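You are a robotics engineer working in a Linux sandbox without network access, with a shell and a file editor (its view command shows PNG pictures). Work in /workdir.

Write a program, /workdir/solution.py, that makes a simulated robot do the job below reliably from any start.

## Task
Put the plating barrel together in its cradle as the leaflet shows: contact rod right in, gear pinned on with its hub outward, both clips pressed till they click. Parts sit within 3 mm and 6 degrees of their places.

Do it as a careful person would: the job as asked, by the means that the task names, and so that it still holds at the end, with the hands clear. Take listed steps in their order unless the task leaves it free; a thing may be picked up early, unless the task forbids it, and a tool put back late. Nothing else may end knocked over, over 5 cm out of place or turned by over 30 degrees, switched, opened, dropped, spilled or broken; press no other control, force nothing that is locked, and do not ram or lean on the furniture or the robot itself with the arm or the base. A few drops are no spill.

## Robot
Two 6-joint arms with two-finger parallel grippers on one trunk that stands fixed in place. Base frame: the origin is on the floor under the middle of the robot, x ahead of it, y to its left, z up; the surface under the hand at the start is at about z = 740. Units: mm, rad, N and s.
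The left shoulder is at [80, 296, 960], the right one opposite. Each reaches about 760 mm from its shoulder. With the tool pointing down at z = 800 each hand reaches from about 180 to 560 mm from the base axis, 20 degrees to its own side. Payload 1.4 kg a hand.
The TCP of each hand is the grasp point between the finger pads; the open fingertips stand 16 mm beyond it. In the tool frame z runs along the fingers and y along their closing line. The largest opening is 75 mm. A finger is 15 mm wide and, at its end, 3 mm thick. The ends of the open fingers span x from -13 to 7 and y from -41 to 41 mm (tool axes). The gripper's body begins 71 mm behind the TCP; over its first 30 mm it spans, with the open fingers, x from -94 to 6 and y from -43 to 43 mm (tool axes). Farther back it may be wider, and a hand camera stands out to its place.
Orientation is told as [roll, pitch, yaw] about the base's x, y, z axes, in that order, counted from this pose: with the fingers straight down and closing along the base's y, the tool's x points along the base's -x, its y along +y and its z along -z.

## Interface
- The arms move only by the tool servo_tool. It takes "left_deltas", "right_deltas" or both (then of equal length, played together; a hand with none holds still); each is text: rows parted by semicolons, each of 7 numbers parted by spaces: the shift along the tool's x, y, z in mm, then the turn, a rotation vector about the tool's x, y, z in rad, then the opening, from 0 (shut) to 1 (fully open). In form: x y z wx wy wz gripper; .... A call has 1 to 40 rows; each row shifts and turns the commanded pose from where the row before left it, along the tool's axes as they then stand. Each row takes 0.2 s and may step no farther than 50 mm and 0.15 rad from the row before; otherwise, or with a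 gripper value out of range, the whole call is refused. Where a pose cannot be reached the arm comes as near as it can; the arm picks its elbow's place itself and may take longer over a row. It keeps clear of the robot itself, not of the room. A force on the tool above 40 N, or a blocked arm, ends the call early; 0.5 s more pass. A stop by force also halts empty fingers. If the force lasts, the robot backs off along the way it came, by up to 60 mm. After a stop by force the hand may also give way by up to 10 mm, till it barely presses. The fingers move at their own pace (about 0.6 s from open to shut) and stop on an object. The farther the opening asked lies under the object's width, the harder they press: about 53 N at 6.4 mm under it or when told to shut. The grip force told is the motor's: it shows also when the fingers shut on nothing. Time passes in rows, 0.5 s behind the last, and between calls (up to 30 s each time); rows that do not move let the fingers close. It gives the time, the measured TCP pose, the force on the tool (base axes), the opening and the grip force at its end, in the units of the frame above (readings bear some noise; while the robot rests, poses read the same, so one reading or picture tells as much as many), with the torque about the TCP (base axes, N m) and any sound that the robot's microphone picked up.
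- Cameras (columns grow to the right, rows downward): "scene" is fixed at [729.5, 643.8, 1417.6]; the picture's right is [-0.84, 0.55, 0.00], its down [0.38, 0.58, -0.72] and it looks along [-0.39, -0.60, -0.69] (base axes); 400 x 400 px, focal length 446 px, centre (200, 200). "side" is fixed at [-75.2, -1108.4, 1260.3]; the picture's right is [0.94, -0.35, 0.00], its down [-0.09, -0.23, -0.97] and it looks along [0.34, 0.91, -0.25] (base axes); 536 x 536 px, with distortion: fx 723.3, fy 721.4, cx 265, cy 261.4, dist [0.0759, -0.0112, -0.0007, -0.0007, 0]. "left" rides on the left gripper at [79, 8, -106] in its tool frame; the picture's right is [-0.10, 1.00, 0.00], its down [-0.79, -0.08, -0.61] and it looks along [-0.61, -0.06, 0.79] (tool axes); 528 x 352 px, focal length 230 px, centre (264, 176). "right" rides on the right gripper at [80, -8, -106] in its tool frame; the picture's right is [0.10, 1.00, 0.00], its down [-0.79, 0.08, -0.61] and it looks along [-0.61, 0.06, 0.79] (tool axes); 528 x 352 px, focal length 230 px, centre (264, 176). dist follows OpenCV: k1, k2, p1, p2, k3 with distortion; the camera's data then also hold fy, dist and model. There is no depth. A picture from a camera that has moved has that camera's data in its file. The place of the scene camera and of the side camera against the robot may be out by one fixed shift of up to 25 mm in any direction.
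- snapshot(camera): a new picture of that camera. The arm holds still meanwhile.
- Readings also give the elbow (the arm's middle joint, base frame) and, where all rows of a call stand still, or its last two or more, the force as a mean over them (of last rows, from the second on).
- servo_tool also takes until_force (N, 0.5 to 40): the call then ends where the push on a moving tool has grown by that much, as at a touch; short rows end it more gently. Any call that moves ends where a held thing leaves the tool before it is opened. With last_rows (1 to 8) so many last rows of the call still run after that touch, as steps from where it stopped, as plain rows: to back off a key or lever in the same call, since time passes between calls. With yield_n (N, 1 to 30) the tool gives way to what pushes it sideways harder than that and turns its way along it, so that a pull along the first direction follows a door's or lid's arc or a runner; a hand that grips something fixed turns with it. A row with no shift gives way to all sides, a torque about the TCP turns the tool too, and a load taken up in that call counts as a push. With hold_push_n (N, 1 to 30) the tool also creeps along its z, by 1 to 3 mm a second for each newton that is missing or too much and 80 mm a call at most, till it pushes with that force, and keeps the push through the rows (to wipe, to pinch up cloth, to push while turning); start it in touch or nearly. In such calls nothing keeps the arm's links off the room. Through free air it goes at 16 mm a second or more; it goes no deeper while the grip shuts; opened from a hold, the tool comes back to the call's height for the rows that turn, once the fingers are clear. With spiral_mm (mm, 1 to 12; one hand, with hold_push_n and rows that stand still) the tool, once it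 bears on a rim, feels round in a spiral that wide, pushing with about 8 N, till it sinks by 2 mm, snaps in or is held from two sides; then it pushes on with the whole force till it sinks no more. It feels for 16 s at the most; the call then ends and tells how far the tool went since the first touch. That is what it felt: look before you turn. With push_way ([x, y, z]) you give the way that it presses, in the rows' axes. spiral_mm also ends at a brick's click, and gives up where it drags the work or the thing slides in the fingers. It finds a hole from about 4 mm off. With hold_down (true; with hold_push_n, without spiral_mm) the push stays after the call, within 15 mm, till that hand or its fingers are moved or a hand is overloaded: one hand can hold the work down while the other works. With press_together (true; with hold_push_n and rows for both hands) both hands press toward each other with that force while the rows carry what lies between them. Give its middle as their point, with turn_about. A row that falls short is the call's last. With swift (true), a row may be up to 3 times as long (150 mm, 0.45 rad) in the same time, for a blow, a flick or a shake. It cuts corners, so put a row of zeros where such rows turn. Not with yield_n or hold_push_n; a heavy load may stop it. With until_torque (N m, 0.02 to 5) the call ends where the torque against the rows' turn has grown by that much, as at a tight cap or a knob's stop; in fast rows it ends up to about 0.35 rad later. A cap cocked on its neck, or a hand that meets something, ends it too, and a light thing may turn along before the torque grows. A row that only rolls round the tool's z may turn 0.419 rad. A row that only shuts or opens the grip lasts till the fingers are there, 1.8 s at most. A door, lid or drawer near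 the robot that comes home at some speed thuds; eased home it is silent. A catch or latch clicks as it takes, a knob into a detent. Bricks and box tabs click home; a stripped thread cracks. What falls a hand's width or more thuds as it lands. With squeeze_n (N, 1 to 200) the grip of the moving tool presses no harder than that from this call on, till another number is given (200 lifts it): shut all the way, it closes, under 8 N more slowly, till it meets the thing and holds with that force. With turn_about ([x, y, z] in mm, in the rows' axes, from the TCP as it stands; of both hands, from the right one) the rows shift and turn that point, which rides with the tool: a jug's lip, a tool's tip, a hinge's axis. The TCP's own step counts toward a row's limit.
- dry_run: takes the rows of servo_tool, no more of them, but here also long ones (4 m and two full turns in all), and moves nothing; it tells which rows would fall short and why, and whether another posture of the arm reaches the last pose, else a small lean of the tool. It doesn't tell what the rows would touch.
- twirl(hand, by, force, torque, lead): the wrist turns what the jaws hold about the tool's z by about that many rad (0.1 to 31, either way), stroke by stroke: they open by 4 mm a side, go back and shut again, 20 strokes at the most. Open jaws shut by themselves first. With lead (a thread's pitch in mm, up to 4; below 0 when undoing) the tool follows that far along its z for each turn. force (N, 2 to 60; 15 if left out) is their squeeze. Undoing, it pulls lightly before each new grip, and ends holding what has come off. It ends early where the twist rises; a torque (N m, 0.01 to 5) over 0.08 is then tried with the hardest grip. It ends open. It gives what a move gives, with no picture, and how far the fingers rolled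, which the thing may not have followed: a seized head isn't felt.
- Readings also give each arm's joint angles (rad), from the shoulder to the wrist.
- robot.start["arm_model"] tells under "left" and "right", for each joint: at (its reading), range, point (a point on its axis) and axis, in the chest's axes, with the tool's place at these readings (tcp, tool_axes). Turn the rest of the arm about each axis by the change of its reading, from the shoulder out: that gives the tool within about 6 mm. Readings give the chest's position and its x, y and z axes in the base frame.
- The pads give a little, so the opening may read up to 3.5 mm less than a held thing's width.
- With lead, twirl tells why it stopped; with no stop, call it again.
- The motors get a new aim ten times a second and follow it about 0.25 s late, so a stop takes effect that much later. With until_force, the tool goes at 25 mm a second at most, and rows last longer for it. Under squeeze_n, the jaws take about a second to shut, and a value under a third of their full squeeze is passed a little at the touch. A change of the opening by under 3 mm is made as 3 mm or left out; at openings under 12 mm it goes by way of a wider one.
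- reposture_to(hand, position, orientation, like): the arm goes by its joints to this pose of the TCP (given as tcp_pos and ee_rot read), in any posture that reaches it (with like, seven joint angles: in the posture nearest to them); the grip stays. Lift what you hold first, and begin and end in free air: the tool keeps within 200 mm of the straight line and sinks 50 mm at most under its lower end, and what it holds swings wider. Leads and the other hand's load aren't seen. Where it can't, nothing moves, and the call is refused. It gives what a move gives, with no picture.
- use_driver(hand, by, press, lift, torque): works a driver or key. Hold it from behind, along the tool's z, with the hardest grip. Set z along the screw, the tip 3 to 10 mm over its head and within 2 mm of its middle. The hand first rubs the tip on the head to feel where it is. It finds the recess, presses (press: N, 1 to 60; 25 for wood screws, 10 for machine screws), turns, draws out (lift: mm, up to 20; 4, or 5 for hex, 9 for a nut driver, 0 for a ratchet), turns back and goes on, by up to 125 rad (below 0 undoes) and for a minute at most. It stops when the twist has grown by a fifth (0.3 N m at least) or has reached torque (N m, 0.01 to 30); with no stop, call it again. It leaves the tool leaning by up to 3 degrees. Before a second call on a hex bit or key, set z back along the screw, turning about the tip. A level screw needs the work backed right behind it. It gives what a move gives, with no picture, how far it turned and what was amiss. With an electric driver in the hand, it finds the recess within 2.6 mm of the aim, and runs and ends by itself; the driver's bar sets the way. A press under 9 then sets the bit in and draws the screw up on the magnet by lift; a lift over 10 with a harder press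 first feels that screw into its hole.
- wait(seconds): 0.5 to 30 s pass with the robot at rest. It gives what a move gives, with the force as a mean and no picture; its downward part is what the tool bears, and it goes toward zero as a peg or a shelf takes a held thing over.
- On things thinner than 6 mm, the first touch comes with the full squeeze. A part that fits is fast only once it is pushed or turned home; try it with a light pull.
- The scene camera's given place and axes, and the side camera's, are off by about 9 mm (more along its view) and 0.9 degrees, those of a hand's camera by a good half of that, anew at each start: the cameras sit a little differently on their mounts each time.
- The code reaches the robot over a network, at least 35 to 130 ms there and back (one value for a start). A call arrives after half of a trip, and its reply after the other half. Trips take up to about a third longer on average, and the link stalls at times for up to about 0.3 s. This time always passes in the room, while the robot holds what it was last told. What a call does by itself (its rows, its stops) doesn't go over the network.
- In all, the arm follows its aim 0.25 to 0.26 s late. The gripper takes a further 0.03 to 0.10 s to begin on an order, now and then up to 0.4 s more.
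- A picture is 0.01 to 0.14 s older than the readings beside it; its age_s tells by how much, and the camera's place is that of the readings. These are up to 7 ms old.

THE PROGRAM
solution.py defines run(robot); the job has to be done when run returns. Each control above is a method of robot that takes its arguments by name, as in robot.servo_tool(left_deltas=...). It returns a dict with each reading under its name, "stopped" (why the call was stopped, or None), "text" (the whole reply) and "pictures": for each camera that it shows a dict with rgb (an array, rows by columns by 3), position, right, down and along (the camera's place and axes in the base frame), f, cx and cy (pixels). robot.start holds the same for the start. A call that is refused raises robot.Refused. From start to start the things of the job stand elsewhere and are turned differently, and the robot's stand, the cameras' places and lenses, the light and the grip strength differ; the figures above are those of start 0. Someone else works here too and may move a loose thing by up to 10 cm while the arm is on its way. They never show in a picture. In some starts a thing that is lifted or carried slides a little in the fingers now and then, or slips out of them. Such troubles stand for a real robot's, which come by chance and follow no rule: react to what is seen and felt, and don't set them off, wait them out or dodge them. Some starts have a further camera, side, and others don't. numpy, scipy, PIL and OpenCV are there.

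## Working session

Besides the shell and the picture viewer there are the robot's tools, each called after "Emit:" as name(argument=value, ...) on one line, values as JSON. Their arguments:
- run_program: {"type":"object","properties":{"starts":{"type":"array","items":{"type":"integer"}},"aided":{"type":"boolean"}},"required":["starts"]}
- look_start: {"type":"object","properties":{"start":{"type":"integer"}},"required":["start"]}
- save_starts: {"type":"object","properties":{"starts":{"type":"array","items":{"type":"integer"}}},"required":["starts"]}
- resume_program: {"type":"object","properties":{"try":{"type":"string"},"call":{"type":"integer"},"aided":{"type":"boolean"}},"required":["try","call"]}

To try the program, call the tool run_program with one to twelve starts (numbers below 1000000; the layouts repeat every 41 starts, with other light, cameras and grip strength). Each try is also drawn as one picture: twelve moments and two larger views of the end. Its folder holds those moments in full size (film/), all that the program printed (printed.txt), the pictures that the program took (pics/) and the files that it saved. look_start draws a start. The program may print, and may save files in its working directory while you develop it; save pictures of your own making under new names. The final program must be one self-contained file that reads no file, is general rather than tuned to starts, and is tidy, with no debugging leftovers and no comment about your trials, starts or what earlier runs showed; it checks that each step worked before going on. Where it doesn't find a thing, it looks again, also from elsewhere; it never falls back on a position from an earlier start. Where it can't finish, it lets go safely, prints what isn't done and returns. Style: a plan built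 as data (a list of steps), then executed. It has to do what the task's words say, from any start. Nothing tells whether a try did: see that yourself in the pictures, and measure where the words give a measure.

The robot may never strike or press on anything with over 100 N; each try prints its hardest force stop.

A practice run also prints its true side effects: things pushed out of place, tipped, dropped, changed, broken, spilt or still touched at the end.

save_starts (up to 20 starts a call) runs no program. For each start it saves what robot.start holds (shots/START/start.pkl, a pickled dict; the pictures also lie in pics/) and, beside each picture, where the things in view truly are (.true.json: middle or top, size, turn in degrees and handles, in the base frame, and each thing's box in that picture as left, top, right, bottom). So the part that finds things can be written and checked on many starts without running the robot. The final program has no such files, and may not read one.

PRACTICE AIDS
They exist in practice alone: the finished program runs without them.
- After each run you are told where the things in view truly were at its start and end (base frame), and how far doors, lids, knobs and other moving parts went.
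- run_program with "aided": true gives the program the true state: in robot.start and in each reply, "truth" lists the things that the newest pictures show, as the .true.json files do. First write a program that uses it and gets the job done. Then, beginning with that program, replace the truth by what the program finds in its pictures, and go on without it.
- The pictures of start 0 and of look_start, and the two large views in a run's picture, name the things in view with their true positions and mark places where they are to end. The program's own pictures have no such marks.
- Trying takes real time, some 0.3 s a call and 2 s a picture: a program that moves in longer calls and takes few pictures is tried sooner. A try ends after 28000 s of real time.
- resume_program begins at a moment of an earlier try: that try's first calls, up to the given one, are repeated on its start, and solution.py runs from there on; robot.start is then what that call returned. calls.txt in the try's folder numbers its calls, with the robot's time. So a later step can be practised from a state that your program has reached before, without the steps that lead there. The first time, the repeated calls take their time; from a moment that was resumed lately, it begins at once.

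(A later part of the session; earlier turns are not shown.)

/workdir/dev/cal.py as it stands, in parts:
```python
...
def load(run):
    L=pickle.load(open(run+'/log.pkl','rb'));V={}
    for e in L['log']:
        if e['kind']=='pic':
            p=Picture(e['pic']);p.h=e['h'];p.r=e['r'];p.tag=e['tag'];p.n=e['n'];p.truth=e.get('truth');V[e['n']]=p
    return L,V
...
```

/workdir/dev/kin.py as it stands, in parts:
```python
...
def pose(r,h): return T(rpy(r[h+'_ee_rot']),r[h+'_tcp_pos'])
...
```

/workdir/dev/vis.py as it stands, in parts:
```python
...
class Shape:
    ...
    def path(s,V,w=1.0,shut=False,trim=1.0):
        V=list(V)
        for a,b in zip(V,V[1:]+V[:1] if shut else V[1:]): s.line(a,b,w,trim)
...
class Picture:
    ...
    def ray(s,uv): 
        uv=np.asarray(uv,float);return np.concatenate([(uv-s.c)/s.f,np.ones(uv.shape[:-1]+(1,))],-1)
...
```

View /workdir/v/m.png

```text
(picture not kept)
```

```bash
cd /workdir && python3 - <<'E'
import sys;sys.path.insert(0,'dev')
from cal import *
def hit(s,c,uv,z):
    p=Picture(pickle.load(open(f'shots/{s}/start.pkl','rb'))['pictures'][c]);r=p.pose[:3,:3]@p.ray(uv);o=p.pose[:3,3];return o+r*(z-o[2])/r[2]
for z in(893,853,843):
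    print(z,hit(0,'scene',(156.5,51.5),z),hit(0,'scene',(156.5,71.5),z),hit(3,'scene',(63.5,228.5),z),hit(3,'scene',(221.5,356),z),hit(3,'scene',(270,316),z),hit(3,'scene',(220,316),z),hit(3,'scene',(138,284),z))
print('table',hit(0,'scene',(330,316),740),hit(0,'scene',(72,55),740),hit(3,'scene',(372,391),740))
print('block',hit(0,'scene',(54,201),765),hit(2,'scene',(297,318),765))
E
```

```text
893 [ 224.75 -337.06  893.  ] [ 276.56 -243.78  893.  ] [-95.4  360.58 893.  ] [ -90.86 -474.83  893.  ] [ 134.12 -481.48  893.  ] [  18.8  -365.61  893.  ] [-79.14 -67.41 893.  ]
853 [ 186.27 -411.85  853.  ] [ 242.03 -311.46  853.  ] [-73.86 403.07 853.  ] [ -69.2  -455.94  853.  ] [ 162.15 -462.78  853.  ] [  43.57 -343.63  853.  ] [-57.14 -37.01 853.  ]
843 [ 176.64 -430.55  843.  ] [ 233.39 -328.38  843.  ] [-68.48 413.69 843.  ] [ -63.78 -451.22  843.  ] [ 169.15 -458.1   843.  ] [  49.76 -338.14  843.  ] [-51.64 -29.41 843.  ]
table [315.17 419.28 740.  ] [ 324.09 -753.01  740.  ] [ 234.11 -833.16  740.  ]
block [619.3  -87.37 765.  ] [ 530.95 -220.03  765.  ]
```

```bash
cd /workdir; ls; ls dev runs shots | head -120; wc -l dev/*.py; cat dev/kin.py; cat dev/lab.py
```

```text
d5
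d6
dev
pics
runs
shots
solution.py
start0
tab.py
v
dev:
__pycache__
cal.py
cal_drum.py
cal_drum0.py
cal_grip.py
cal_grip2.py
cal_grip3.py
drum1.pkl
dump.py
dx_left.pkl
dx_right.pkl
g0.pkl
g1.pkl
kin.py
lab.py
mont.py
mt3.pkl
shapes.py
t1.py
t2.py
vis.py

runs:
003_start10
004_start3
005_start3
006_start3

shots:
0
1
10
11
12
13
14
15
16
17
18
19
2
20
21
22
23
24
25
26
27
28
29
3
30
31
32
33
34
35
36
37
38
39
4
5
6
7
8
9
   44 dev/cal.py
   19 dev/cal_drum.py
   34 dev/cal_drum0.py
   31 dev/cal_grip.py
   80 dev/cal_grip2.py
   80 dev/cal_grip3.py
    4 dev/dump.py
   40 dev/kin.py
   69 dev/lab.py
   15 dev/mont.py
   21 dev/shapes.py
   13 dev/t1.py
   16 dev/t2.py
  199 dev/vis.py
  665 total
import numpy as np
from scipy.spatial.transform import Rotation as Rot
DOWN=np.diag([-1.,1.,-1.])
def rv(v): return Rot.from_rotvec(v).as_matrix()
def logr(R): return Rot.from_matrix(R).as_rotvec()
def Rx(a): return rv([a,0,0])
def Ry(a): return rv([0,a,0])
def Rz(a): return rv([0,0,a])
def T(R=np.eye(3),p=(0,0,0)):
    M=np.eye(4);M[:3,:3]=R;M[:3,3]=p;return M
def inv(M): return T(M[:3,:3].T,-M[:3,:3].T@M[:3,3])
def rpy(e): return Rot.from_euler('xyz',e).as_matrix()@DOWN
def pose(r,h): return T(rpy(r[h+'_ee_rot']),r[h+'_tcp_pos'])
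J=[0,1,3,4,5,6]
class Kin:
    def __init__(s,start,h):
        m=start['arm_model'][h];c=np.array(start['chest position'])
        s.at=np.array(m['at'])[J];s.rng=np.array(m['range'])[J]
        s.pt=np.array(m['point'])[J]+c;s.ax=np.array(m['axis'])[J];s.ax/=np.linalg.norm(s.ax,axis=1)[:,None]
        u,_,v=np.linalg.svd(np.array(m['tool_axes']).T)
        s.T0=T(u@v,np.array(m['tcp'])+c)
    def fk(s,q,jac=False):
        M=np.eye(4);P=[];A=[]
        for i in range(6):
            P.append(M[:3,:3]@s.pt[i]+M[:3,3]);A.append(M[:3,:3]@s.ax[i])
            R=rv(s.ax[i]*(q[i]-s.at[i]));M=M@T(R,s.pt[i]-R@s.pt[i])
        M=M@s.T0
        if not jac: return M
        P=np.array(P);A=np.array(A)
        return M,np.vstack([np.cross(A,M[:3,3]-P).T,A.T]),P
    def ik(s,G,q,margin=0.03):
        q=np.array(q,float);W=np.array([1,1,1,200,200,200.])
        for it in range(60):
            M,Jm,_=s.fk(q,True)
            e=np.r_[G[:3,3]-M[:3,3],logr(G[:3,:3]@M[:3,:3].T)]*W
            if np.linalg.norm(e)<0.05: break
            A=Jm*W[:,None];d=np.linalg.solve(A.T@A+25*np.eye(6),A.T@e)
            d*=min(1,0.4/np.abs(d).max())
            q=np.clip(q+d,s.rng[:,0]+margin,s.rng[:,1]-margin)
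        return q,np.linalg.norm(e)
import sys,os,pickle
import numpy as np
from kin import *
np.set_printoptions(suppress=True,precision=2,linewidth=200)
class Lab:
    def __init__(s,robot):
        s.robot=robot;st=robot.start;s.r=st
        s.K={h:Kin(st,h) for h in('left','right')}
        s.cmd={h:pose(st,h) for h in s.K};s.q={h:s.K[h].at.copy() for h in s.K};s.g={h:1.0 for h in s.K}
        s.log=[];s.n=0
    def rows(s,h,poses,g):
        P=s.cmd[h];rows=[]
        for N in poses:
            d=inv(P)@N;P=N
            rows.append(' '.join('%.5f'%x for x in [*d[:3,3],*logr(d[:3,:3]),g]))
        return ';'.join(rows)
    def send(s,h,poses,g=None,**kw):
        if g is not None:s.g[h]=g
        for i in range(0,len(poses),40):
            ch=poses[i:i+40]
            r=s.robot.servo_tool(**{h+'_deltas':s.rows(h,ch,s.g[h])},**kw);s.n+=1
            s.cmd[h]=ch[-1];s.r=r
            if r['stopped']:break
        s.q[h],e=s.K[h].ik(s.cmd[h],np.array(r[h+'_joint angles'])[J],0)
        M=pose(r,h);G=s.cmd[h];q=np.array(r[h+'_joint angles'])[J]
        extra=[l for l in r['text'].split('\n') if not l.startswith(('left_','right_','chest','t:','left joints','right joints'))]
        print(s.n,h,'t',r['t'],'at',M[:3,3],'err',M[:3,3]-G[:3,3],'dq',np.round((q-s.q[h])*1000),r['stopped'],r[h+'_force'],r[h+'_gripper_width'],extra)
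        s.log.append(dict(kind='move',h=h,n=s.n,cmd=G,qc=s.q[h].copy(),r={k:v for k,v in r.items() if k!='pictures'}))
        return r
    def line(s,h,G,g=None,step=25,**kw):
        C=s.cmd[h];D=inv(C)@G;w=logr(D[:3,:3])
        n=int(max(1,np.ceil(np.linalg.norm(D[:3,3])/step),np.ceil(np.linalg.norm(w)/0.12)))
        return s.send(h,[C@T(rv(w*i/n),D[:3,3]*i/n) for i in range(1,n+1)],g,**kw)
    def joint(s,h,q,g=None):
        q0=s.q[h];n=2
        while True:
            P=[s.K[h].fk(q0+(q-q0)*i/n) for i in range(n+1)]
            D=[inv(a)@b for a,b in zip(P,P[1:])]
            if max(np.linalg.norm(d[:3,3]) for d in D)<35 and max(np.linalg.norm(logr(d[:3,:3])) for d in D)<0.13:break
            n+=1
        return s.send(h,P[1:],g)
    def solve(s,h,G):
        best=None
        for q0 in (s.q[h],s.K[h].at):
            q,e=s.K[h].ik(G,q0,0.08)
            if e<1:return q
        return None
    def snap(s,h,tag=''):
        r=s.robot.snapshot(camera=h);s.n+=1
        s.log.append(dict(kind='pic',h=h,n=s.n,tag=tag,pic=r['pictures'][h],truth=r.get('truth'),r={k:v for k,v in s.r.items() if k!='pictures'}))
        print(s.n,'snap',h,tag)
        return r
    def view(s,h,p,d,yaw=0,lean=0,side=0,tag='',zs=930):
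        R=Rz(np.radians(yaw))@Rx(np.radians(side))@Ry(-np.radians(lean))@DOWN
        G=T(R,np.array(p)-R[:,2]*d)
        q=s.solve(h,G)
        if q is None: print('unreachable',tag,p,d,yaw,lean,side);return
        C=s.cmd[h]
        if zs:
            qs=[]
            for P,qq in((C,s.q[h]),(G,q)):
                qq=qq.copy()
                while s.K[h].fk(qq)[2,3]<zs: qq[1]-=0.02
                qs.append(qq)
            if np.abs(qs[0]-s.q[h]).max()>0.01:s.joint(h,qs[0])
            s.joint(h,qs[1])
        s.joint(h,q);s.snap(h,tag)
    def home(s,h): s.joint(h,s.K[h].at)
    def save(s): pickle.dump(dict(log=s.log,start=s.robot.start),open('log.pkl','wb'))
```

```bash
cd /workdir; cat dev/vis.py; cat dev/shapes.py; cat dev/cal.py
```

```text
import numpy as np,cv2
from scipy.spatial import ConvexHull
from kin import *

def unit(v):
    v=np.asarray(v,float);return v/np.linalg.norm(v,axis=-1,keepdims=True)
def put(M,P): return np.asarray(P,float)@M[:3,:3].T+M[:3,3]
def twist(x): return T(rv(x[3:6]),x[:3])
def untwist(M): return np.r_[M[:3,3],logr(M[:3,:3])]
def across(axis):
    a=unit(axis);u=unit(np.cross(a,[0,0,1] if abs(a[2])<0.9 else [1,0,0]));return u,np.cross(a,u)
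def circle(c,axis,r,n):
    u,v=across(axis);t=np.arange(n)*2*np.pi/n
    return np.asarray(c,float)+r*(np.outer(np.cos(t),u)+np.outer(np.sin(t),v))
def planes(V):
    E=ConvexHull(V).equations
    return E[np.unique(np.round(E,4),axis=0,return_index=True)[1]]

class Shape:
    def __init__(s,step=3.0):
        s.step=step;s.P=np.zeros((0,3));s.D=np.zeros((0,3));s.W=np.zeros(0);s.solids=[];s.hulls=[];s.rounds=[];s.counts=[];s.fixed=None
    def add(s,P,D,w):
        s.P=np.vstack([s.P,P]);s.D=np.vstack([s.D,unit(D)]);s.W=np.r_[s.W,np.full(len(P),w)]
    def line(s,a,b,w=1.0,trim=1.0,n=None):
        a=np.array(a,float);b=np.array(b,float);L=np.linalg.norm(b-a)
        n=n or max(1,round((L-2*trim)/s.step))
        if Shape.frozen is not None: n=Shape.frozen[len(s.counts)]
        s.counts.append(n)
        t=(trim+(np.arange(n)+.5)/n*(L-2*trim))/L
        s.add(a+np.outer(t,b-a),np.tile(b-a,(n,1)),w)
    frozen=None
    def path(s,V,w=1.0,shut=False,trim=1.0):
        V=list(V)
        for a,b in zip(V,V[1:]+V[:1] if shut else V[1:]): s.line(a,b,w,trim)
    def ring(s,c,axis,r,w=1.0,n=24):
        P=circle(c,axis,r,n);s.add(P,np.cross(axis,P-c),w)
    def solid(s,V):
        V=np.array(V,float);s.hulls.append(V);s.solids.append(planes(V))
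    def prism(s,A,B,w=1.0):
        s.solid(np.vstack([A,B]))
        if w:
            s.path(A,w,True);s.path(B,w,True)
            for a,b in zip(A,B): s.line(a,b,w)
    def box(s,x,y,z,w=1.0):
        q=[(x[0],y[0]),(x[1],y[0]),(x[1],y[1]),(x[0],y[1])]
        s.prism([(*p,z[0]) for p in q],[(*p,z[1]) for p in q],w)
    def round(s,a,b,ra,rb=None,ends=(1,1),w=1.0,n=None):
        a=np.array(a,float);b=np.array(b,float);rb=ra if rb is None else rb
        s.solid(np.vstack([circle(a,b-a,ra,16),circle(b,b-a,rb,16)]))
        for c,r,e in((a,ra,ends[0]),(b,rb,ends[1])):
            if e: s.ring(c,b-a,r,w*e)
        if w: s.rounds.append((a,b,ra,rb,w,n or max(2,round(np.linalg.norm(b-a)/s.step))))
    def edges(s,eye):
        P,D,W=[s.P],[s.D],[s.W]
        for a,b,ra,rb,w,n in s.rounds:
            ax=unit(b-a);e=eye-a;e=e-ax*(e@ax);d=np.linalg.norm(e)+1e-9;e=e/d
            c=min(0.99,(ra+rb)/2/d);t=((np.arange(n)+.5)/n)[:,None]
            for sg in(1,-1):
                o=c*e+sg*np.sqrt(1-c*c)*np.cross(ax,e);p,q=a+ra*o,b+rb*o
                P.append(p+t*(q-p));D.append(np.tile(unit(q-p),(n,1)));W.append(np.full(n,w))
        return np.vstack(P),np.vstack(D),np.concatenate(W)
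    def hides(s,eye,P,grow=-0.15):
        out=np.zeros(len(P),bool);V=P-eye
        for E in s.solids:
            num=grow-(E[:,:3]@eye+E[:,3]);den=V@E[:,:3].T
            t=num/np.where(np.abs(den)<1e-9,1e-9,den)
            out|=np.where(den<0,t,0).max(1)<np.where(den>=0,t,1).min(1).clip(max=1)
        return out

class Picture:
    gamma=2.4
    def __init__(s,pic):
        s.rgb=pic['rgb'];s.f=pic['f'];s.c=np.array([pic['cx'],pic['cy']])-0.5
        s.im=cv2.GaussianBlur(s.rgb.astype(np.float32),(0,0),0.6)
        s.lin=cv2.GaussianBlur((s.rgb.astype(np.float32)/255+0.05)**Picture.gamma,(0,0),0.6)
        s.pose=T(np.array([pic['right'],pic['down'],pic['along']]).T,pic['position'])
        u,_,v=np.linalg.svd(s.pose[:3,:3]);s.pose[:3,:3]=u@v
    def project(s,Q): return Q[...,:2]/np.maximum(Q[...,2:],1)*s.f+s.c
    def ray(s,uv): 
        uv=np.asarray(uv,float);return np.concatenate([(uv-s.c)/s.f,np.ones(uv.shape[:-1]+(1,))],-1)
    def sample(s,U,im=None):
        U=U.astype(np.float32);return cv2.remap(s.im if im is None else im,U[...,0],U[...,1],cv2.INTER_LINEAR,borderMode=cv2.BORDER_REPLICATE)
    def visible(s,shape,X,others=()):
        """indices, points, picture places, normals and weights of the edge points in view; X takes the shape to the camera"""
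        eye=inv(X)[:3,3];P,D,W=shape.edges(eye);Q=put(X,P);U=s.project(Q)
        t=s.project(put(X,P+0.5*D))-U;L=np.linalg.norm(t,axis=1)+1e-9
        h,w=s.rgb.shape[:2]
        k=np.flatnonzero((Q[:,2]>15)&(U>2).all(1)&(U<[w-3,h-3]).all(1))
        k=k[~shape.hides(eye,P[k])]
        for o,Y,grow in others:
            I=inv(Y);k=k[~o.hides(I[:3,3],put(I,Q[k]),grow)]
        N=np.c_[-t[:,1],t[:,0]]/L[:,None]
        return k,P[k],U[k],N[k],(W*np.minimum(1,L*2*shape.step/3))[k]
    def crossings(s,U,N,reach):
        """steps in colour along each normal: offsets and strengths"""
        o=np.arange(-reach-1,reach+1.01,0.5);A=np.c_[N[:,1],-N[:,0]]
        G=U[:,None]+o[None,:,None]*N[:,None]
        prof=sum(s.sample(G+a*A[:,None],s.lin) for a in(-1,0,1))/3
        g=np.linalg.norm(prof[:,2:]-prof[:,:-2],axis=2);seen=255*prof**(1/s.gamma)
        a,b,c=g[:,:-2],g[:,1:-1],g[:,2:]
        peak=(b>a)&(b>=c)
        off=o[2:-2]+0.25*(a-c)/np.minimum(a-2*b+c,-1e-9)*peak
        return off,peak*np.linalg.norm(seen[:,4:]-seen[:,:-4],axis=2)*0.6/(8+seen[:,2:-2].mean(2))**0.5

def pick(off,g,res,sig):
    sc=g*g/(g*g+1.0)*np.minimum(1,g/(0.5*g.max(1,keepdims=True)+1e-9))
    sc=sc/(1+((off-res[:,None])/sig)**2)**2
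    j=sc.argmax(1);i=np.arange(len(j))
    return off[i,j],sc[i,j]

def draw(pic,items,sc=3,crop=None):
    im=cv2.resize(pic.rgb[...,::-1],None,fx=sc,fy=sc,interpolation=cv2.INTER_CUBIC)
    for U,col in items:
        for u in U: cv2.circle(im,tuple(np.round(((u+.5)*sc-.5)*16).astype(int)),14,col,-1,cv2.LINE_AA,4)
    if crop is not None: im=im[crop[1]*sc:crop[3]*sc,crop[0]*sc:crop[2]*sc]
    return im
def tile(ims,cols,path='/workdir/v/m.png'):
    H=max(i.shape[0] for i in ims);W=max(i.shape[1] for i in ims);rows=(len(ims)+cols-1)//cols
    M=np.zeros((rows*H,cols*W,3),np.uint8)
    for k,i in enumerate(ims): M[k//cols*H:k//cols*H+i.shape[0],k%cols*W:k%cols*W+i.shape[1]]=i
    cv2.imwrite(path,M)
def grid(rgb,crop,sc,step=10,gain=1.0):
    x0,y0,x1,y1=crop
    im=cv2.resize((255*(rgb[y0:y1,x0:x1,::-1]/255.)**(1/gain)).astype(np.uint8),None,fx=sc,fy=sc,interpolation=cv2.INTER_CUBIC)
    for x in range(-(-x0//step)*step,x1,step):
        for y in range(-(-y0//step)*step,y1,step):
            cv2.circle(im,(int((x-x0+.5)*sc),int((y-y0+.5)*sc)),1,(0,255,255) if x%50==0 or y%50==0 else(0,160,0),-1)
        if x%50==0: cv2.putText(im,str(x),(int((x-x0)*sc)-10,12),0,0.45,(0,255,255),1)
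    for y in range(-(-y0//50)*50,y1,50): cv2.putText(im,str(y),(0,int((y-y0)*sc)+4),0,0.45,(0,255,255),1)
    return im

def edge_maps(pic,spread=1.5):
    """for 8 directions of the normal, how much of an edge lies near each pixel"""
    key=('maps',spread)
    if key not in pic.__dict__:
        im=cv2.GaussianBlur(pic.im,(0,0),0.6);k=1/(20+im.mean(2))**0.5/4
        gx=cv2.Sobel(im,-1,1,0)*k[...,None];gy=cv2.Sobel(im,-1,0,1)*k[...,None]
        xx,xy,yy=(gx*gx).sum(2),(gx*gy).sum(2),(gy*gy).sum(2);tot=xx+yy+1e-6
        out=[]
        for a in np.arange(8)*np.pi/8:
            c,s=np.cos(a),np.sin(a);e=c*c*xx+2*c*s*xy+s*s*yy
            m=((e/tot)**6*e/(e+3.0)).astype(np.float32)
            if spread>1: m=cv2.dilate(m,cv2.getStructuringElement(cv2.MORPH_ELLIPSE,(2*int(spread)+1,)*2))
            out.append(cv2.GaussianBlur(m,(0,0),0.6*spread))
        pic.__dict__[key]=np.array(out)
    return pic.__dict__[key]
def scores(pic,U,N,W,spread=1.5):
    """U: (poses, points, 2)"""
    m=edge_maps(pic,spread);b=np.round(np.arctan2(N[...,1],N[...,0])*8/np.pi).astype(int)%8
    u=np.round(U[...,0]).astype(int);v=np.round(U[...,1]).astype(int)
    ok=(u>=0)&(v>=0)&(u<m.shape[2])&(v<m.shape[1])
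    return (np.where(ok,m[b,v*ok,u*ok],0.15)*W).sum(-1)/W.sum(-1)

FINGER_OUT=[(5.1,2.4,15.8),(6.0,6.7,-12.0),(6.2,20.1,-44.5)]
FINGER_IN=[(0.0,0.4,18.0),(-7.9,0.6,18.4),(-19.3,0.4,4.9),(-50.2,2.4,-29.7)]
NOM=np.array([[-0.0973,-0.7872,-0.609,79.47],[0.9953,-0.0771,-0.0595,7.66],[-0.0001,-0.6119,0.791,-106.42],[0,0,0,1.0]])
NOM[:3,:3]=Rot.from_matrix(NOM[:3,:3]).as_matrix()
def gripper(hand,width):
    s=Shape(2.5);m=1 if hand=='left' else -1
    def at(side,P): return (np.array(P,float)+[0,side*width/2,0])*[1,m,1]
    for side in(-1,1):
        f=np.array([1,side,1])
        s.path(at(side,FINGER_OUT*f));s.path(at(side,FINGER_IN*f))
        s.solid(at(side,np.array([(6,0,17.5),(6,2.4,17.5),(-8,0,18.4),(-8,2.4,18.4),(6,0,-12),(6,6.7,-12),(-34.5,0.5,-12),(-34.5,6.7,-12)])*f))
        s.solid(at(side,np.array([(6,0,-12),(6,6.7,-12),(-34.5,0.5,-12),(-34.5,6.7,-12),(6,25,-53),(6,3,-61),(6,25,-61),(-80,3,-61),(-80,22,-61),(-60,2,-40)])*f))
    s.solid(at(1,[(x,y,z) for x in(6.4,-45) for y in(-36,25) for z in(-61.5,-74)]))
    s.solid(at(0,[(x,y,z) for x in(-1,-88) for y in(-45,45) for z in(-68,-100)]))
    s.path(at(-1,[(3.7,-26.2,-53.3),(6.1,-24.0,-60.2)]));s.path(at(-1,[(3.0,-24.3,-60.8),(-40,-24.3,-60.7)]))
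    s.path(at(1,[(4.5,23.3,-52),(4.1,23.5,-67)]));s.path(at(1,[(-3.3,24.6,-68.1),(-38.7,24.6,-68.2)]))
    s.path(at(1,[(6.3,-30,-63.1),(6.5,-11,-63.3)]));s.path(at(1,[(2.4,-36.1,-63.7),(1.8,-35.7,-70.4)]))
    s.path(at(0,[(-1.7,-20.3,-69.1),(-1.5,0.7,-69.4)]))
    return s

def jac(pic,X,P,N):
    """how the picture place of P moves along N for a small shift and turn in the shape's own frame"""
    Q=put(X,P);d=(pic.f/Q[:,2:]*np.c_[N,-(N*Q[:,:2]).sum(1)/Q[:,2]])@X[:3,:3]
    return np.c_[d,np.cross(P,d)]
def fit(pic,shape,X,X0,prior,others=(),sigs=(2.5,1.5,1,.7,.5)):
    for sig in sigs:
        k,P,U,N,W=pic.visible(shape,X,others)
        if len(k)<6: return X,np.zeros((6,6)),0,0
        off,g=pic.crossings(U,N,max(2.5,np.ceil(2*sig)));Jm=jac(pic,X,P,N)
        e=untwist(inv(X0)@X);dx=np.zeros(6)
        for _ in range(3):
            r,sc=pick(off,g,Jm@dx,sig);w=W*sc/(0.25+sig*sig*0.5)
            H=Jm.T@(Jm*w[:,None]);dx=np.linalg.solve(H+prior,Jm.T@(w*r)-prior@e)
        X=X@twist(dx)
    return X,H,(W*sc).sum()/W.sum(),W.sum()
def sure(*sd): return np.diag(1/np.array(sd,float)**2)
def sweep(pic,shape,X,reach,others=(),top=4):
    """turn the view by up to reach pixels to where the edges agree"""
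    k,P,U,N,W=pic.visible(shape,X,others)
    if len(k)<6: return []
    o=np.arange(-reach,reach+1,1.5);G=np.stack(np.meshgrid(o,o),-1).reshape(-1,2)
    Q=put(X,P);c=Q.mean(0);D=np.c_[G*c[2]/pic.f,np.zeros(len(G))]
    sc=scores(pic,pic.project(Q+D[:,None]),N,W);out=[]
    for _ in range(top):
        j=sc.argmax();out.append(T(p=D[j])@X);sc[np.abs(G-G[j]).max(1)<4]=-1
    return out
from vis import *
DR=dict(a=40,b=46.2,s=23.1,L=73,cw=25,zk=37,top=52,iw=21,il=65,rb=10,yb=93,bore=3.2,rs=10,ys=85,h=6,ye=123,yp=111,rp=2.5)
def drum(p):
    g=type('P',(),p);s=Shape(4.0)
    sec=[(-g.s,-g.a),(g.s,-g.a),(g.b,0),(g.cw,g.zk),(g.cw,g.top),(-g.cw,g.top),(-g.cw,g.zk),(-g.b,0)]
    at=lambda y,S:[(x,y,z) for x,z in S]
    hexa=[sec[i] for i in(0,1,2,3,6,7)]
    s.solid(at(-g.L,hexa)+at(g.L,hexa));s.solid(at(-g.L,sec[3:7])+at(g.L,sec[3:7]))
    for y in(-g.L,g.L): s.path(at(y,sec),shut=True)
    for x,z in sec: s.line((x,-g.L,z),(x,g.L,z),0.3 if z==g.zk else 1)
    s.path([(-g.iw,-g.il,g.top),(g.iw,-g.il,g.top),(g.iw,g.il,g.top),(-g.iw,g.il,g.top)],shut=True)
    s.step=2.0
    s.round((0,g.L,0),(0,g.yb,0),g.rb,n=8);s.ring((0,g.yb,0),(0,1,0),g.bore,n=12)
    s.round((0,-g.L,0),(0,-g.ys,0),g.rs,ends=(0,0.5),w=0.5,n=3)
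    s.box((-g.h,g.h),(-g.ye,-g.ys),(-g.h,g.h));s.ring((0,-g.yp,g.h),(0,0,1),g.rp,n=8)
    s.step=3.0
    s.box((-48,48),(-84,84),(-68,-42),0)
    for y in(-1,1):
        s.box((-30,30),(y*74,y*84),(-45,-26),0)
        for x in(-1,1): s.box((x*24,x*46),(y*40,y*64),(-45,-16),0)
    return s
import sys;sys.path.insert(0,'/workdir/dev')
from vis import *
import pickle
np.set_printoptions(suppress=True,precision=2,linewidth=200)
MIR=np.diag([1,-1,1,1.]);MX=np.diag([-1,1,1,1.])
def mount(pic,h,w):
    N0=NOM if h=='left' else MIR@NOM@MX
    s=gripper(h,w);s.solids=[];X0=inv(N0)
    k,P,U,N,W=pic.visible(s,X0)
    gr=np.array(np.meshgrid(np.arange(-12,12.1,1),np.arange(-12,12.1,1),np.arange(-22,22.1,2))).reshape(3,-1).T
    Q=put(X0,P);sc=scores(pic,pic.project(Q[None,::2]+gr[:,None]),N[::2],W[::2])
    pr=sure(8,8,8,.008,.008,.008)
    X,H,q,n=fit(pic,s,T(p=gr[sc.argmax()])@X0,X0,pr)
    return inv(X),q,N0
def load(run):
    L=pickle.load(open(run+'/log.pkl','rb'));V={}
    for e in L['log']:
        if e['kind']=='pic':
            p=Picture(e['pic']);p.h=e['h'];p.r=e['r'];p.tag=e['tag'];p.n=e['n'];p.truth=e.get('truth');V[e['n']]=p
    return L,V
def refine(build,par,views,free,sd=3.0,its=(1.5,1,1,.7,.5,.5,.5),hard={}):
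    """views: dicts with pic, X, X0, prior, others"""
    par=dict(par);p0=dict(par);nf=len(free)
    for sig in its:
        Shape.frozen=None;S=build(par);Shape.frozen=S.counts
        Sd=[build({**par,f:par[f]+0.05}) for f in free];Shape.frozen=None
        H=np.eye(nf)/sd**2;b=-np.array([par[f]-p0[f] for f in free])/sd**2;keep=[]
        for v in views:
            pic,X=v['pic'],v['X'];k,P,U,N,W=pic.visible(S,X,v['others']);eye=inv(X)[:3,3]
            off,g=pic.crossings(U,N,3);r,sc=pick(off,g,np.zeros(len(k)),sig);w=W*sc/0.3
            Jm=jac(pic,X,P,N);Jp=np.array([((d.edges(eye)[0][k]-P)*Jm[:,:3]).sum(1)/0.05 for d in Sd]).T.reshape(len(k),nf)
            A=Jm.T@(Jm*w[:,None])+v['prior'];B=Jm.T@(Jp*w[:,None]);c=Jm.T@(w*r)-v['prior']@untwist(inv(v['X0'])@X)
            Ai=np.linalg.inv(A);H+=Jp.T@(Jp*w[:,None])-B.T@Ai@B;b+=Jp.T@(w*r)-B.T@Ai@c;keep.append((Ai,B,c));v['q']=(W*sc).sum()/W.sum();v['U']=U;v['sc']=sc
        dp=np.linalg.solve(H,b)
        for f,d in zip(free,dp): par[f]+=d
        for v,(Ai,B,c) in zip(views,keep): v['X']=v['X']@twist(Ai@(c-B@dp));v['cov']=Ai
    print({f:(round(float(par[f]),2),round(float(s),2)) for f,s in zip(free,np.sqrt(np.diag(np.linalg.inv(H))))});print([round(v['q'],2) for v in views])
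    return par
def show(views,cols=2,sc=3,pad=15):
    ims=[]
    for v in views:
        U=v['U'];lo=np.maximum(0,U.min(0)-pad).astype(int);hi=(U.max(0)+pad).astype(int)
        ims.append(draw(v['pic'],[(U[v['sc']>.3],(0,200,0)),(U[v['sc']<=.3],(0,0,255))],sc,(*lo,*hi)))
    tile(ims,cols)
```

```bash
cd /workdir; cat solution.py; cat dev/t2.py; cat dev/mont.py dev/dump.py; ls d5 d6; ls shots/0 shots/0/pics; cat shots/0/pics/*scene.true.json | head -80
```

```text
import sys
sys.path.insert(0,'/workdir/dev')
from lab import *
def run(robot):
    L=Lab(robot)
    try:
        for h,sg in(('left',1),('right',-1)):
            G=T(Ry(-1.0)@DOWN,[560,sg*330,1130]);L.joint(h,L.solve(h,G))
            for g in(1,0.67,0.33,0.0):
                L.send(h,[L.cmd[h]]*4,g);L.snap(h,'fing')
            L.send(h,[L.cmd[h]]*4,1)
        L.joint('left',L.solve('left',T(Rz(-1.3)@Ry(-1.3)@DOWN,[330,170,1020])))
        for yaw in(0,45,90,135,-45):
            q=L.solve('right',T(Rz(np.radians(yaw))@DOWN,[350,-40,940]))
            if q is None: continue
            L.joint('right',q);L.snap('left','other')
            if yaw in(0,90):
                robot.snapshot(camera='side');robot.snapshot(camera='scene')
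                L.send('right',[L.cmd['right']]*4,0);L.snap('left','other');L.send('right',[L.cmd['right']]*4,1)
    finally:
        L.save()
from cal import *
from scipy.optimize import least_squares
L,V=load('runs/005_start3');MT=pickle.load(open('dev/mt3.pkl','rb'));D=T(p=[445,100,808])
for h in('left','right'):
    K=Kin(L['start'],h);XS=pickle.load(open(f'dev/dx_{h}.pkl','rb'));m,N0=MT[h]
    def res(x,show=False):
        o=[]
        for n,X,cov in XS:
            p=V[n];q=np.array(p.r[h+'_joint angles'])[J];Tr=p.pose@inv(N0)
            Tm=Tr@inv(K.fk(q))@K.fk(q+x[:6])@twist(x[6:12]);Tt=D@inv(X)@inv(m)
            e=np.r_[Tt[:3,3]-Tm[:3,3],logr(Tt[:3,:3]@Tm[:3,:3].T)]
            if show: print(n,e[:3],np.degrees(e[3:]),q,(pose(p.r,h)[:3,3]-Tr[:3,3]))
            o+=list(e/[.7,.7,.7,.004,.004,.004])
        return np.r_[o,x[:6]/.1,x[6:9]/1,x[9:12]/.005]
    res(np.zeros(12),True)
    r=least_squares(res,np.zeros(12));print(np.degrees(r.x[:6]),r.x[6:9],np.degrees(r.x[9:]));res(r.x,True)
import sys,cv2,numpy as np,os
# usage: mont.py scale cols files...
sc=float(sys.argv[1]);cols=int(sys.argv[2]);ims=[]
for f in sys.argv[3:]:
    crop=None
    if '@' in f: f,c=f.split('@');crop=[int(x) for x in c.split(',')]
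    im=cv2.imread(f)
    if crop: im=im[crop[1]:crop[3],crop[0]:crop[2]]
    im=cv2.resize(im,None,fx=sc,fy=sc,interpolation=cv2.INTER_CUBIC if sc>1 else cv2.INTER_AREA)
    cv2.putText(im,os.path.basename(f)[:-4],(4,14),0,0.5,(0,255,255),1);ims.append(im)
H=max(i.shape[0] for i in ims);W=max(i.shape[1] for i in ims)
rows=(len(ims)+cols-1)//cols
M=np.zeros((rows*H,cols*W,3),np.uint8)
for k,i in enumerate(ims): M[k//cols*H:k//cols*H+i.shape[0],k%cols*W:k%cols*W+i.shape[1]]=i
cv2.imwrite('/workdir/v/m.png',M)
import pickle,cv2,sys,os
L=pickle.load(open(sys.argv[1]+'/log.pkl','rb'));os.makedirs(sys.argv[2],exist_ok=True)
for e in L['log']:
    if e['kind']=='pic': cv2.imwrite(sys.argv[2]+'/%03d.png'%e['n'],e['pic']['rgb'][...,::-1]);print(e['n'],e['h'],e['tag'],end='; ')
d5:
003.png
007.png
010.png
014.png
018.png
022.png
026.png
030.png
034.png
038.png
042.png
046.png
050.png
054.png
058.png
062.png
065.png
069.png
073.png
077.png
081.png
085.png
089.png
093.png
097.png
101.png
105.png
109.png
113.png

d6:
003.png
005.png
007.png
009.png
013.png
015.png
017.png
019.png
023.png
025.png
028.png
030.png
032.png
035.png
037.png
shots/0:
pics
start.pkl

shots/0/pics:
000_left.json
000_left.png
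000_left.true.json
000_right.json
000_right.png
000_right.true.json
000_scene.json
000_scene.png
000_scene.true.json
000_side.json
000_side.png
000_side.true.json
{"time_s": 0.0, "things": [{"name": "baffle plate", "centre": [375.0, 230.0, 785.0], "size": [81.0, 41.0, 4.0], "yaw": -90.0, "tilt": 90, "foot_top_z": [745.0, 826.0], "box": [224, 235, 245, 268]}, {"name": "contact rod", "centre": [595.0, 273.0, 755.0], "size": [18.0, 18.0, 167.0], "yaw": 90.0, "tilt": 90, "foot_top_z": [746.0, 764.0], "box": [115, 306, 169, 392]}, {"name": "drive gear", "centre": [391.0, -18.0, 749.0], "size": [57.0, 57.0, 18.0], "yaw": 91.0, "tilt": 0, "foot_top_z": [740.0, 758.0], "box": [146, 187, 173, 208]}, {"name": "lock pin", "centre": [559.0, -38.0, 746.0], "size": [13.0, 13.0, 42.0], "yaw": 153.0, "tilt": 90, "foot_top_z": [740.0, 753.0], "box": [80, 213, 87, 230]}, {"name": "barrel door", "centre": [496.0, 299.0, 753.0], "size": [146.0, 50.0, 26.0], "yaw": -110.0, "tilt": 0, "foot_top_z": [740.0, 766.0], "box": [176, 289, 225, 373]}, {"name": "door clip", "centre": [394.0, -82.0, 755.0], "size": [14.0, 58.0, 31.0], "yaw": -83.0, "tilt": 0, "foot_top_z": [740.0, 771.0], "box": [132, 170, 157, 188]}, {"name": "door clip", "centre": [463.0, -127.0, 755.0], "size": [14.0, 58.0, 31.0], "yaw": 180.0, "tilt": 0, "foot_top_z": [740.0, 771.0], "box": [99, 169, 116, 190]}, {"name": "barrel drum", "centre": [495.0, 87.0, 814.0], "size": [216.0, 92.0, 92.0], "yaw": -90.0, "tilt": 0, "foot_top_z": [768.0, 860.0], "box": [100, 182, 182, 272]}]}
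```

View /workdir/start0/pics/000_scene.png

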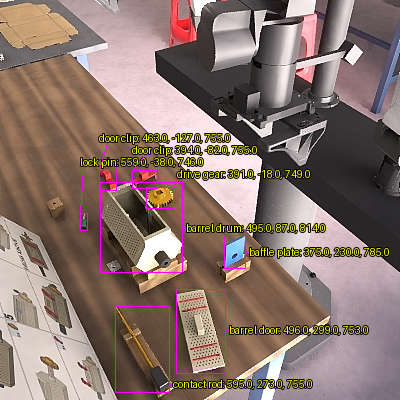

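```bash
cd /workdir; python dev/mont.py 1 3 d5/003.png d5/007.png d5/010.png d5/014.png d5/018.png d5/022.png d5/026.png d5/030.png d5/034.png d5/038.png d5/042.png d5/046.png; cp v/m.png v/a.png; python dev/mont.py 1 3 d5/050.png d5/054.png d5/058.png d5/065.png d5/069.png d5/073.png d5/077.png d5/081.png d5/085.png d5/089.png d5/093.png d5/097.png d5/101.png d5/105.png d5/109.png; cp v/m.png v/b.png
```

```text
(no output)
```

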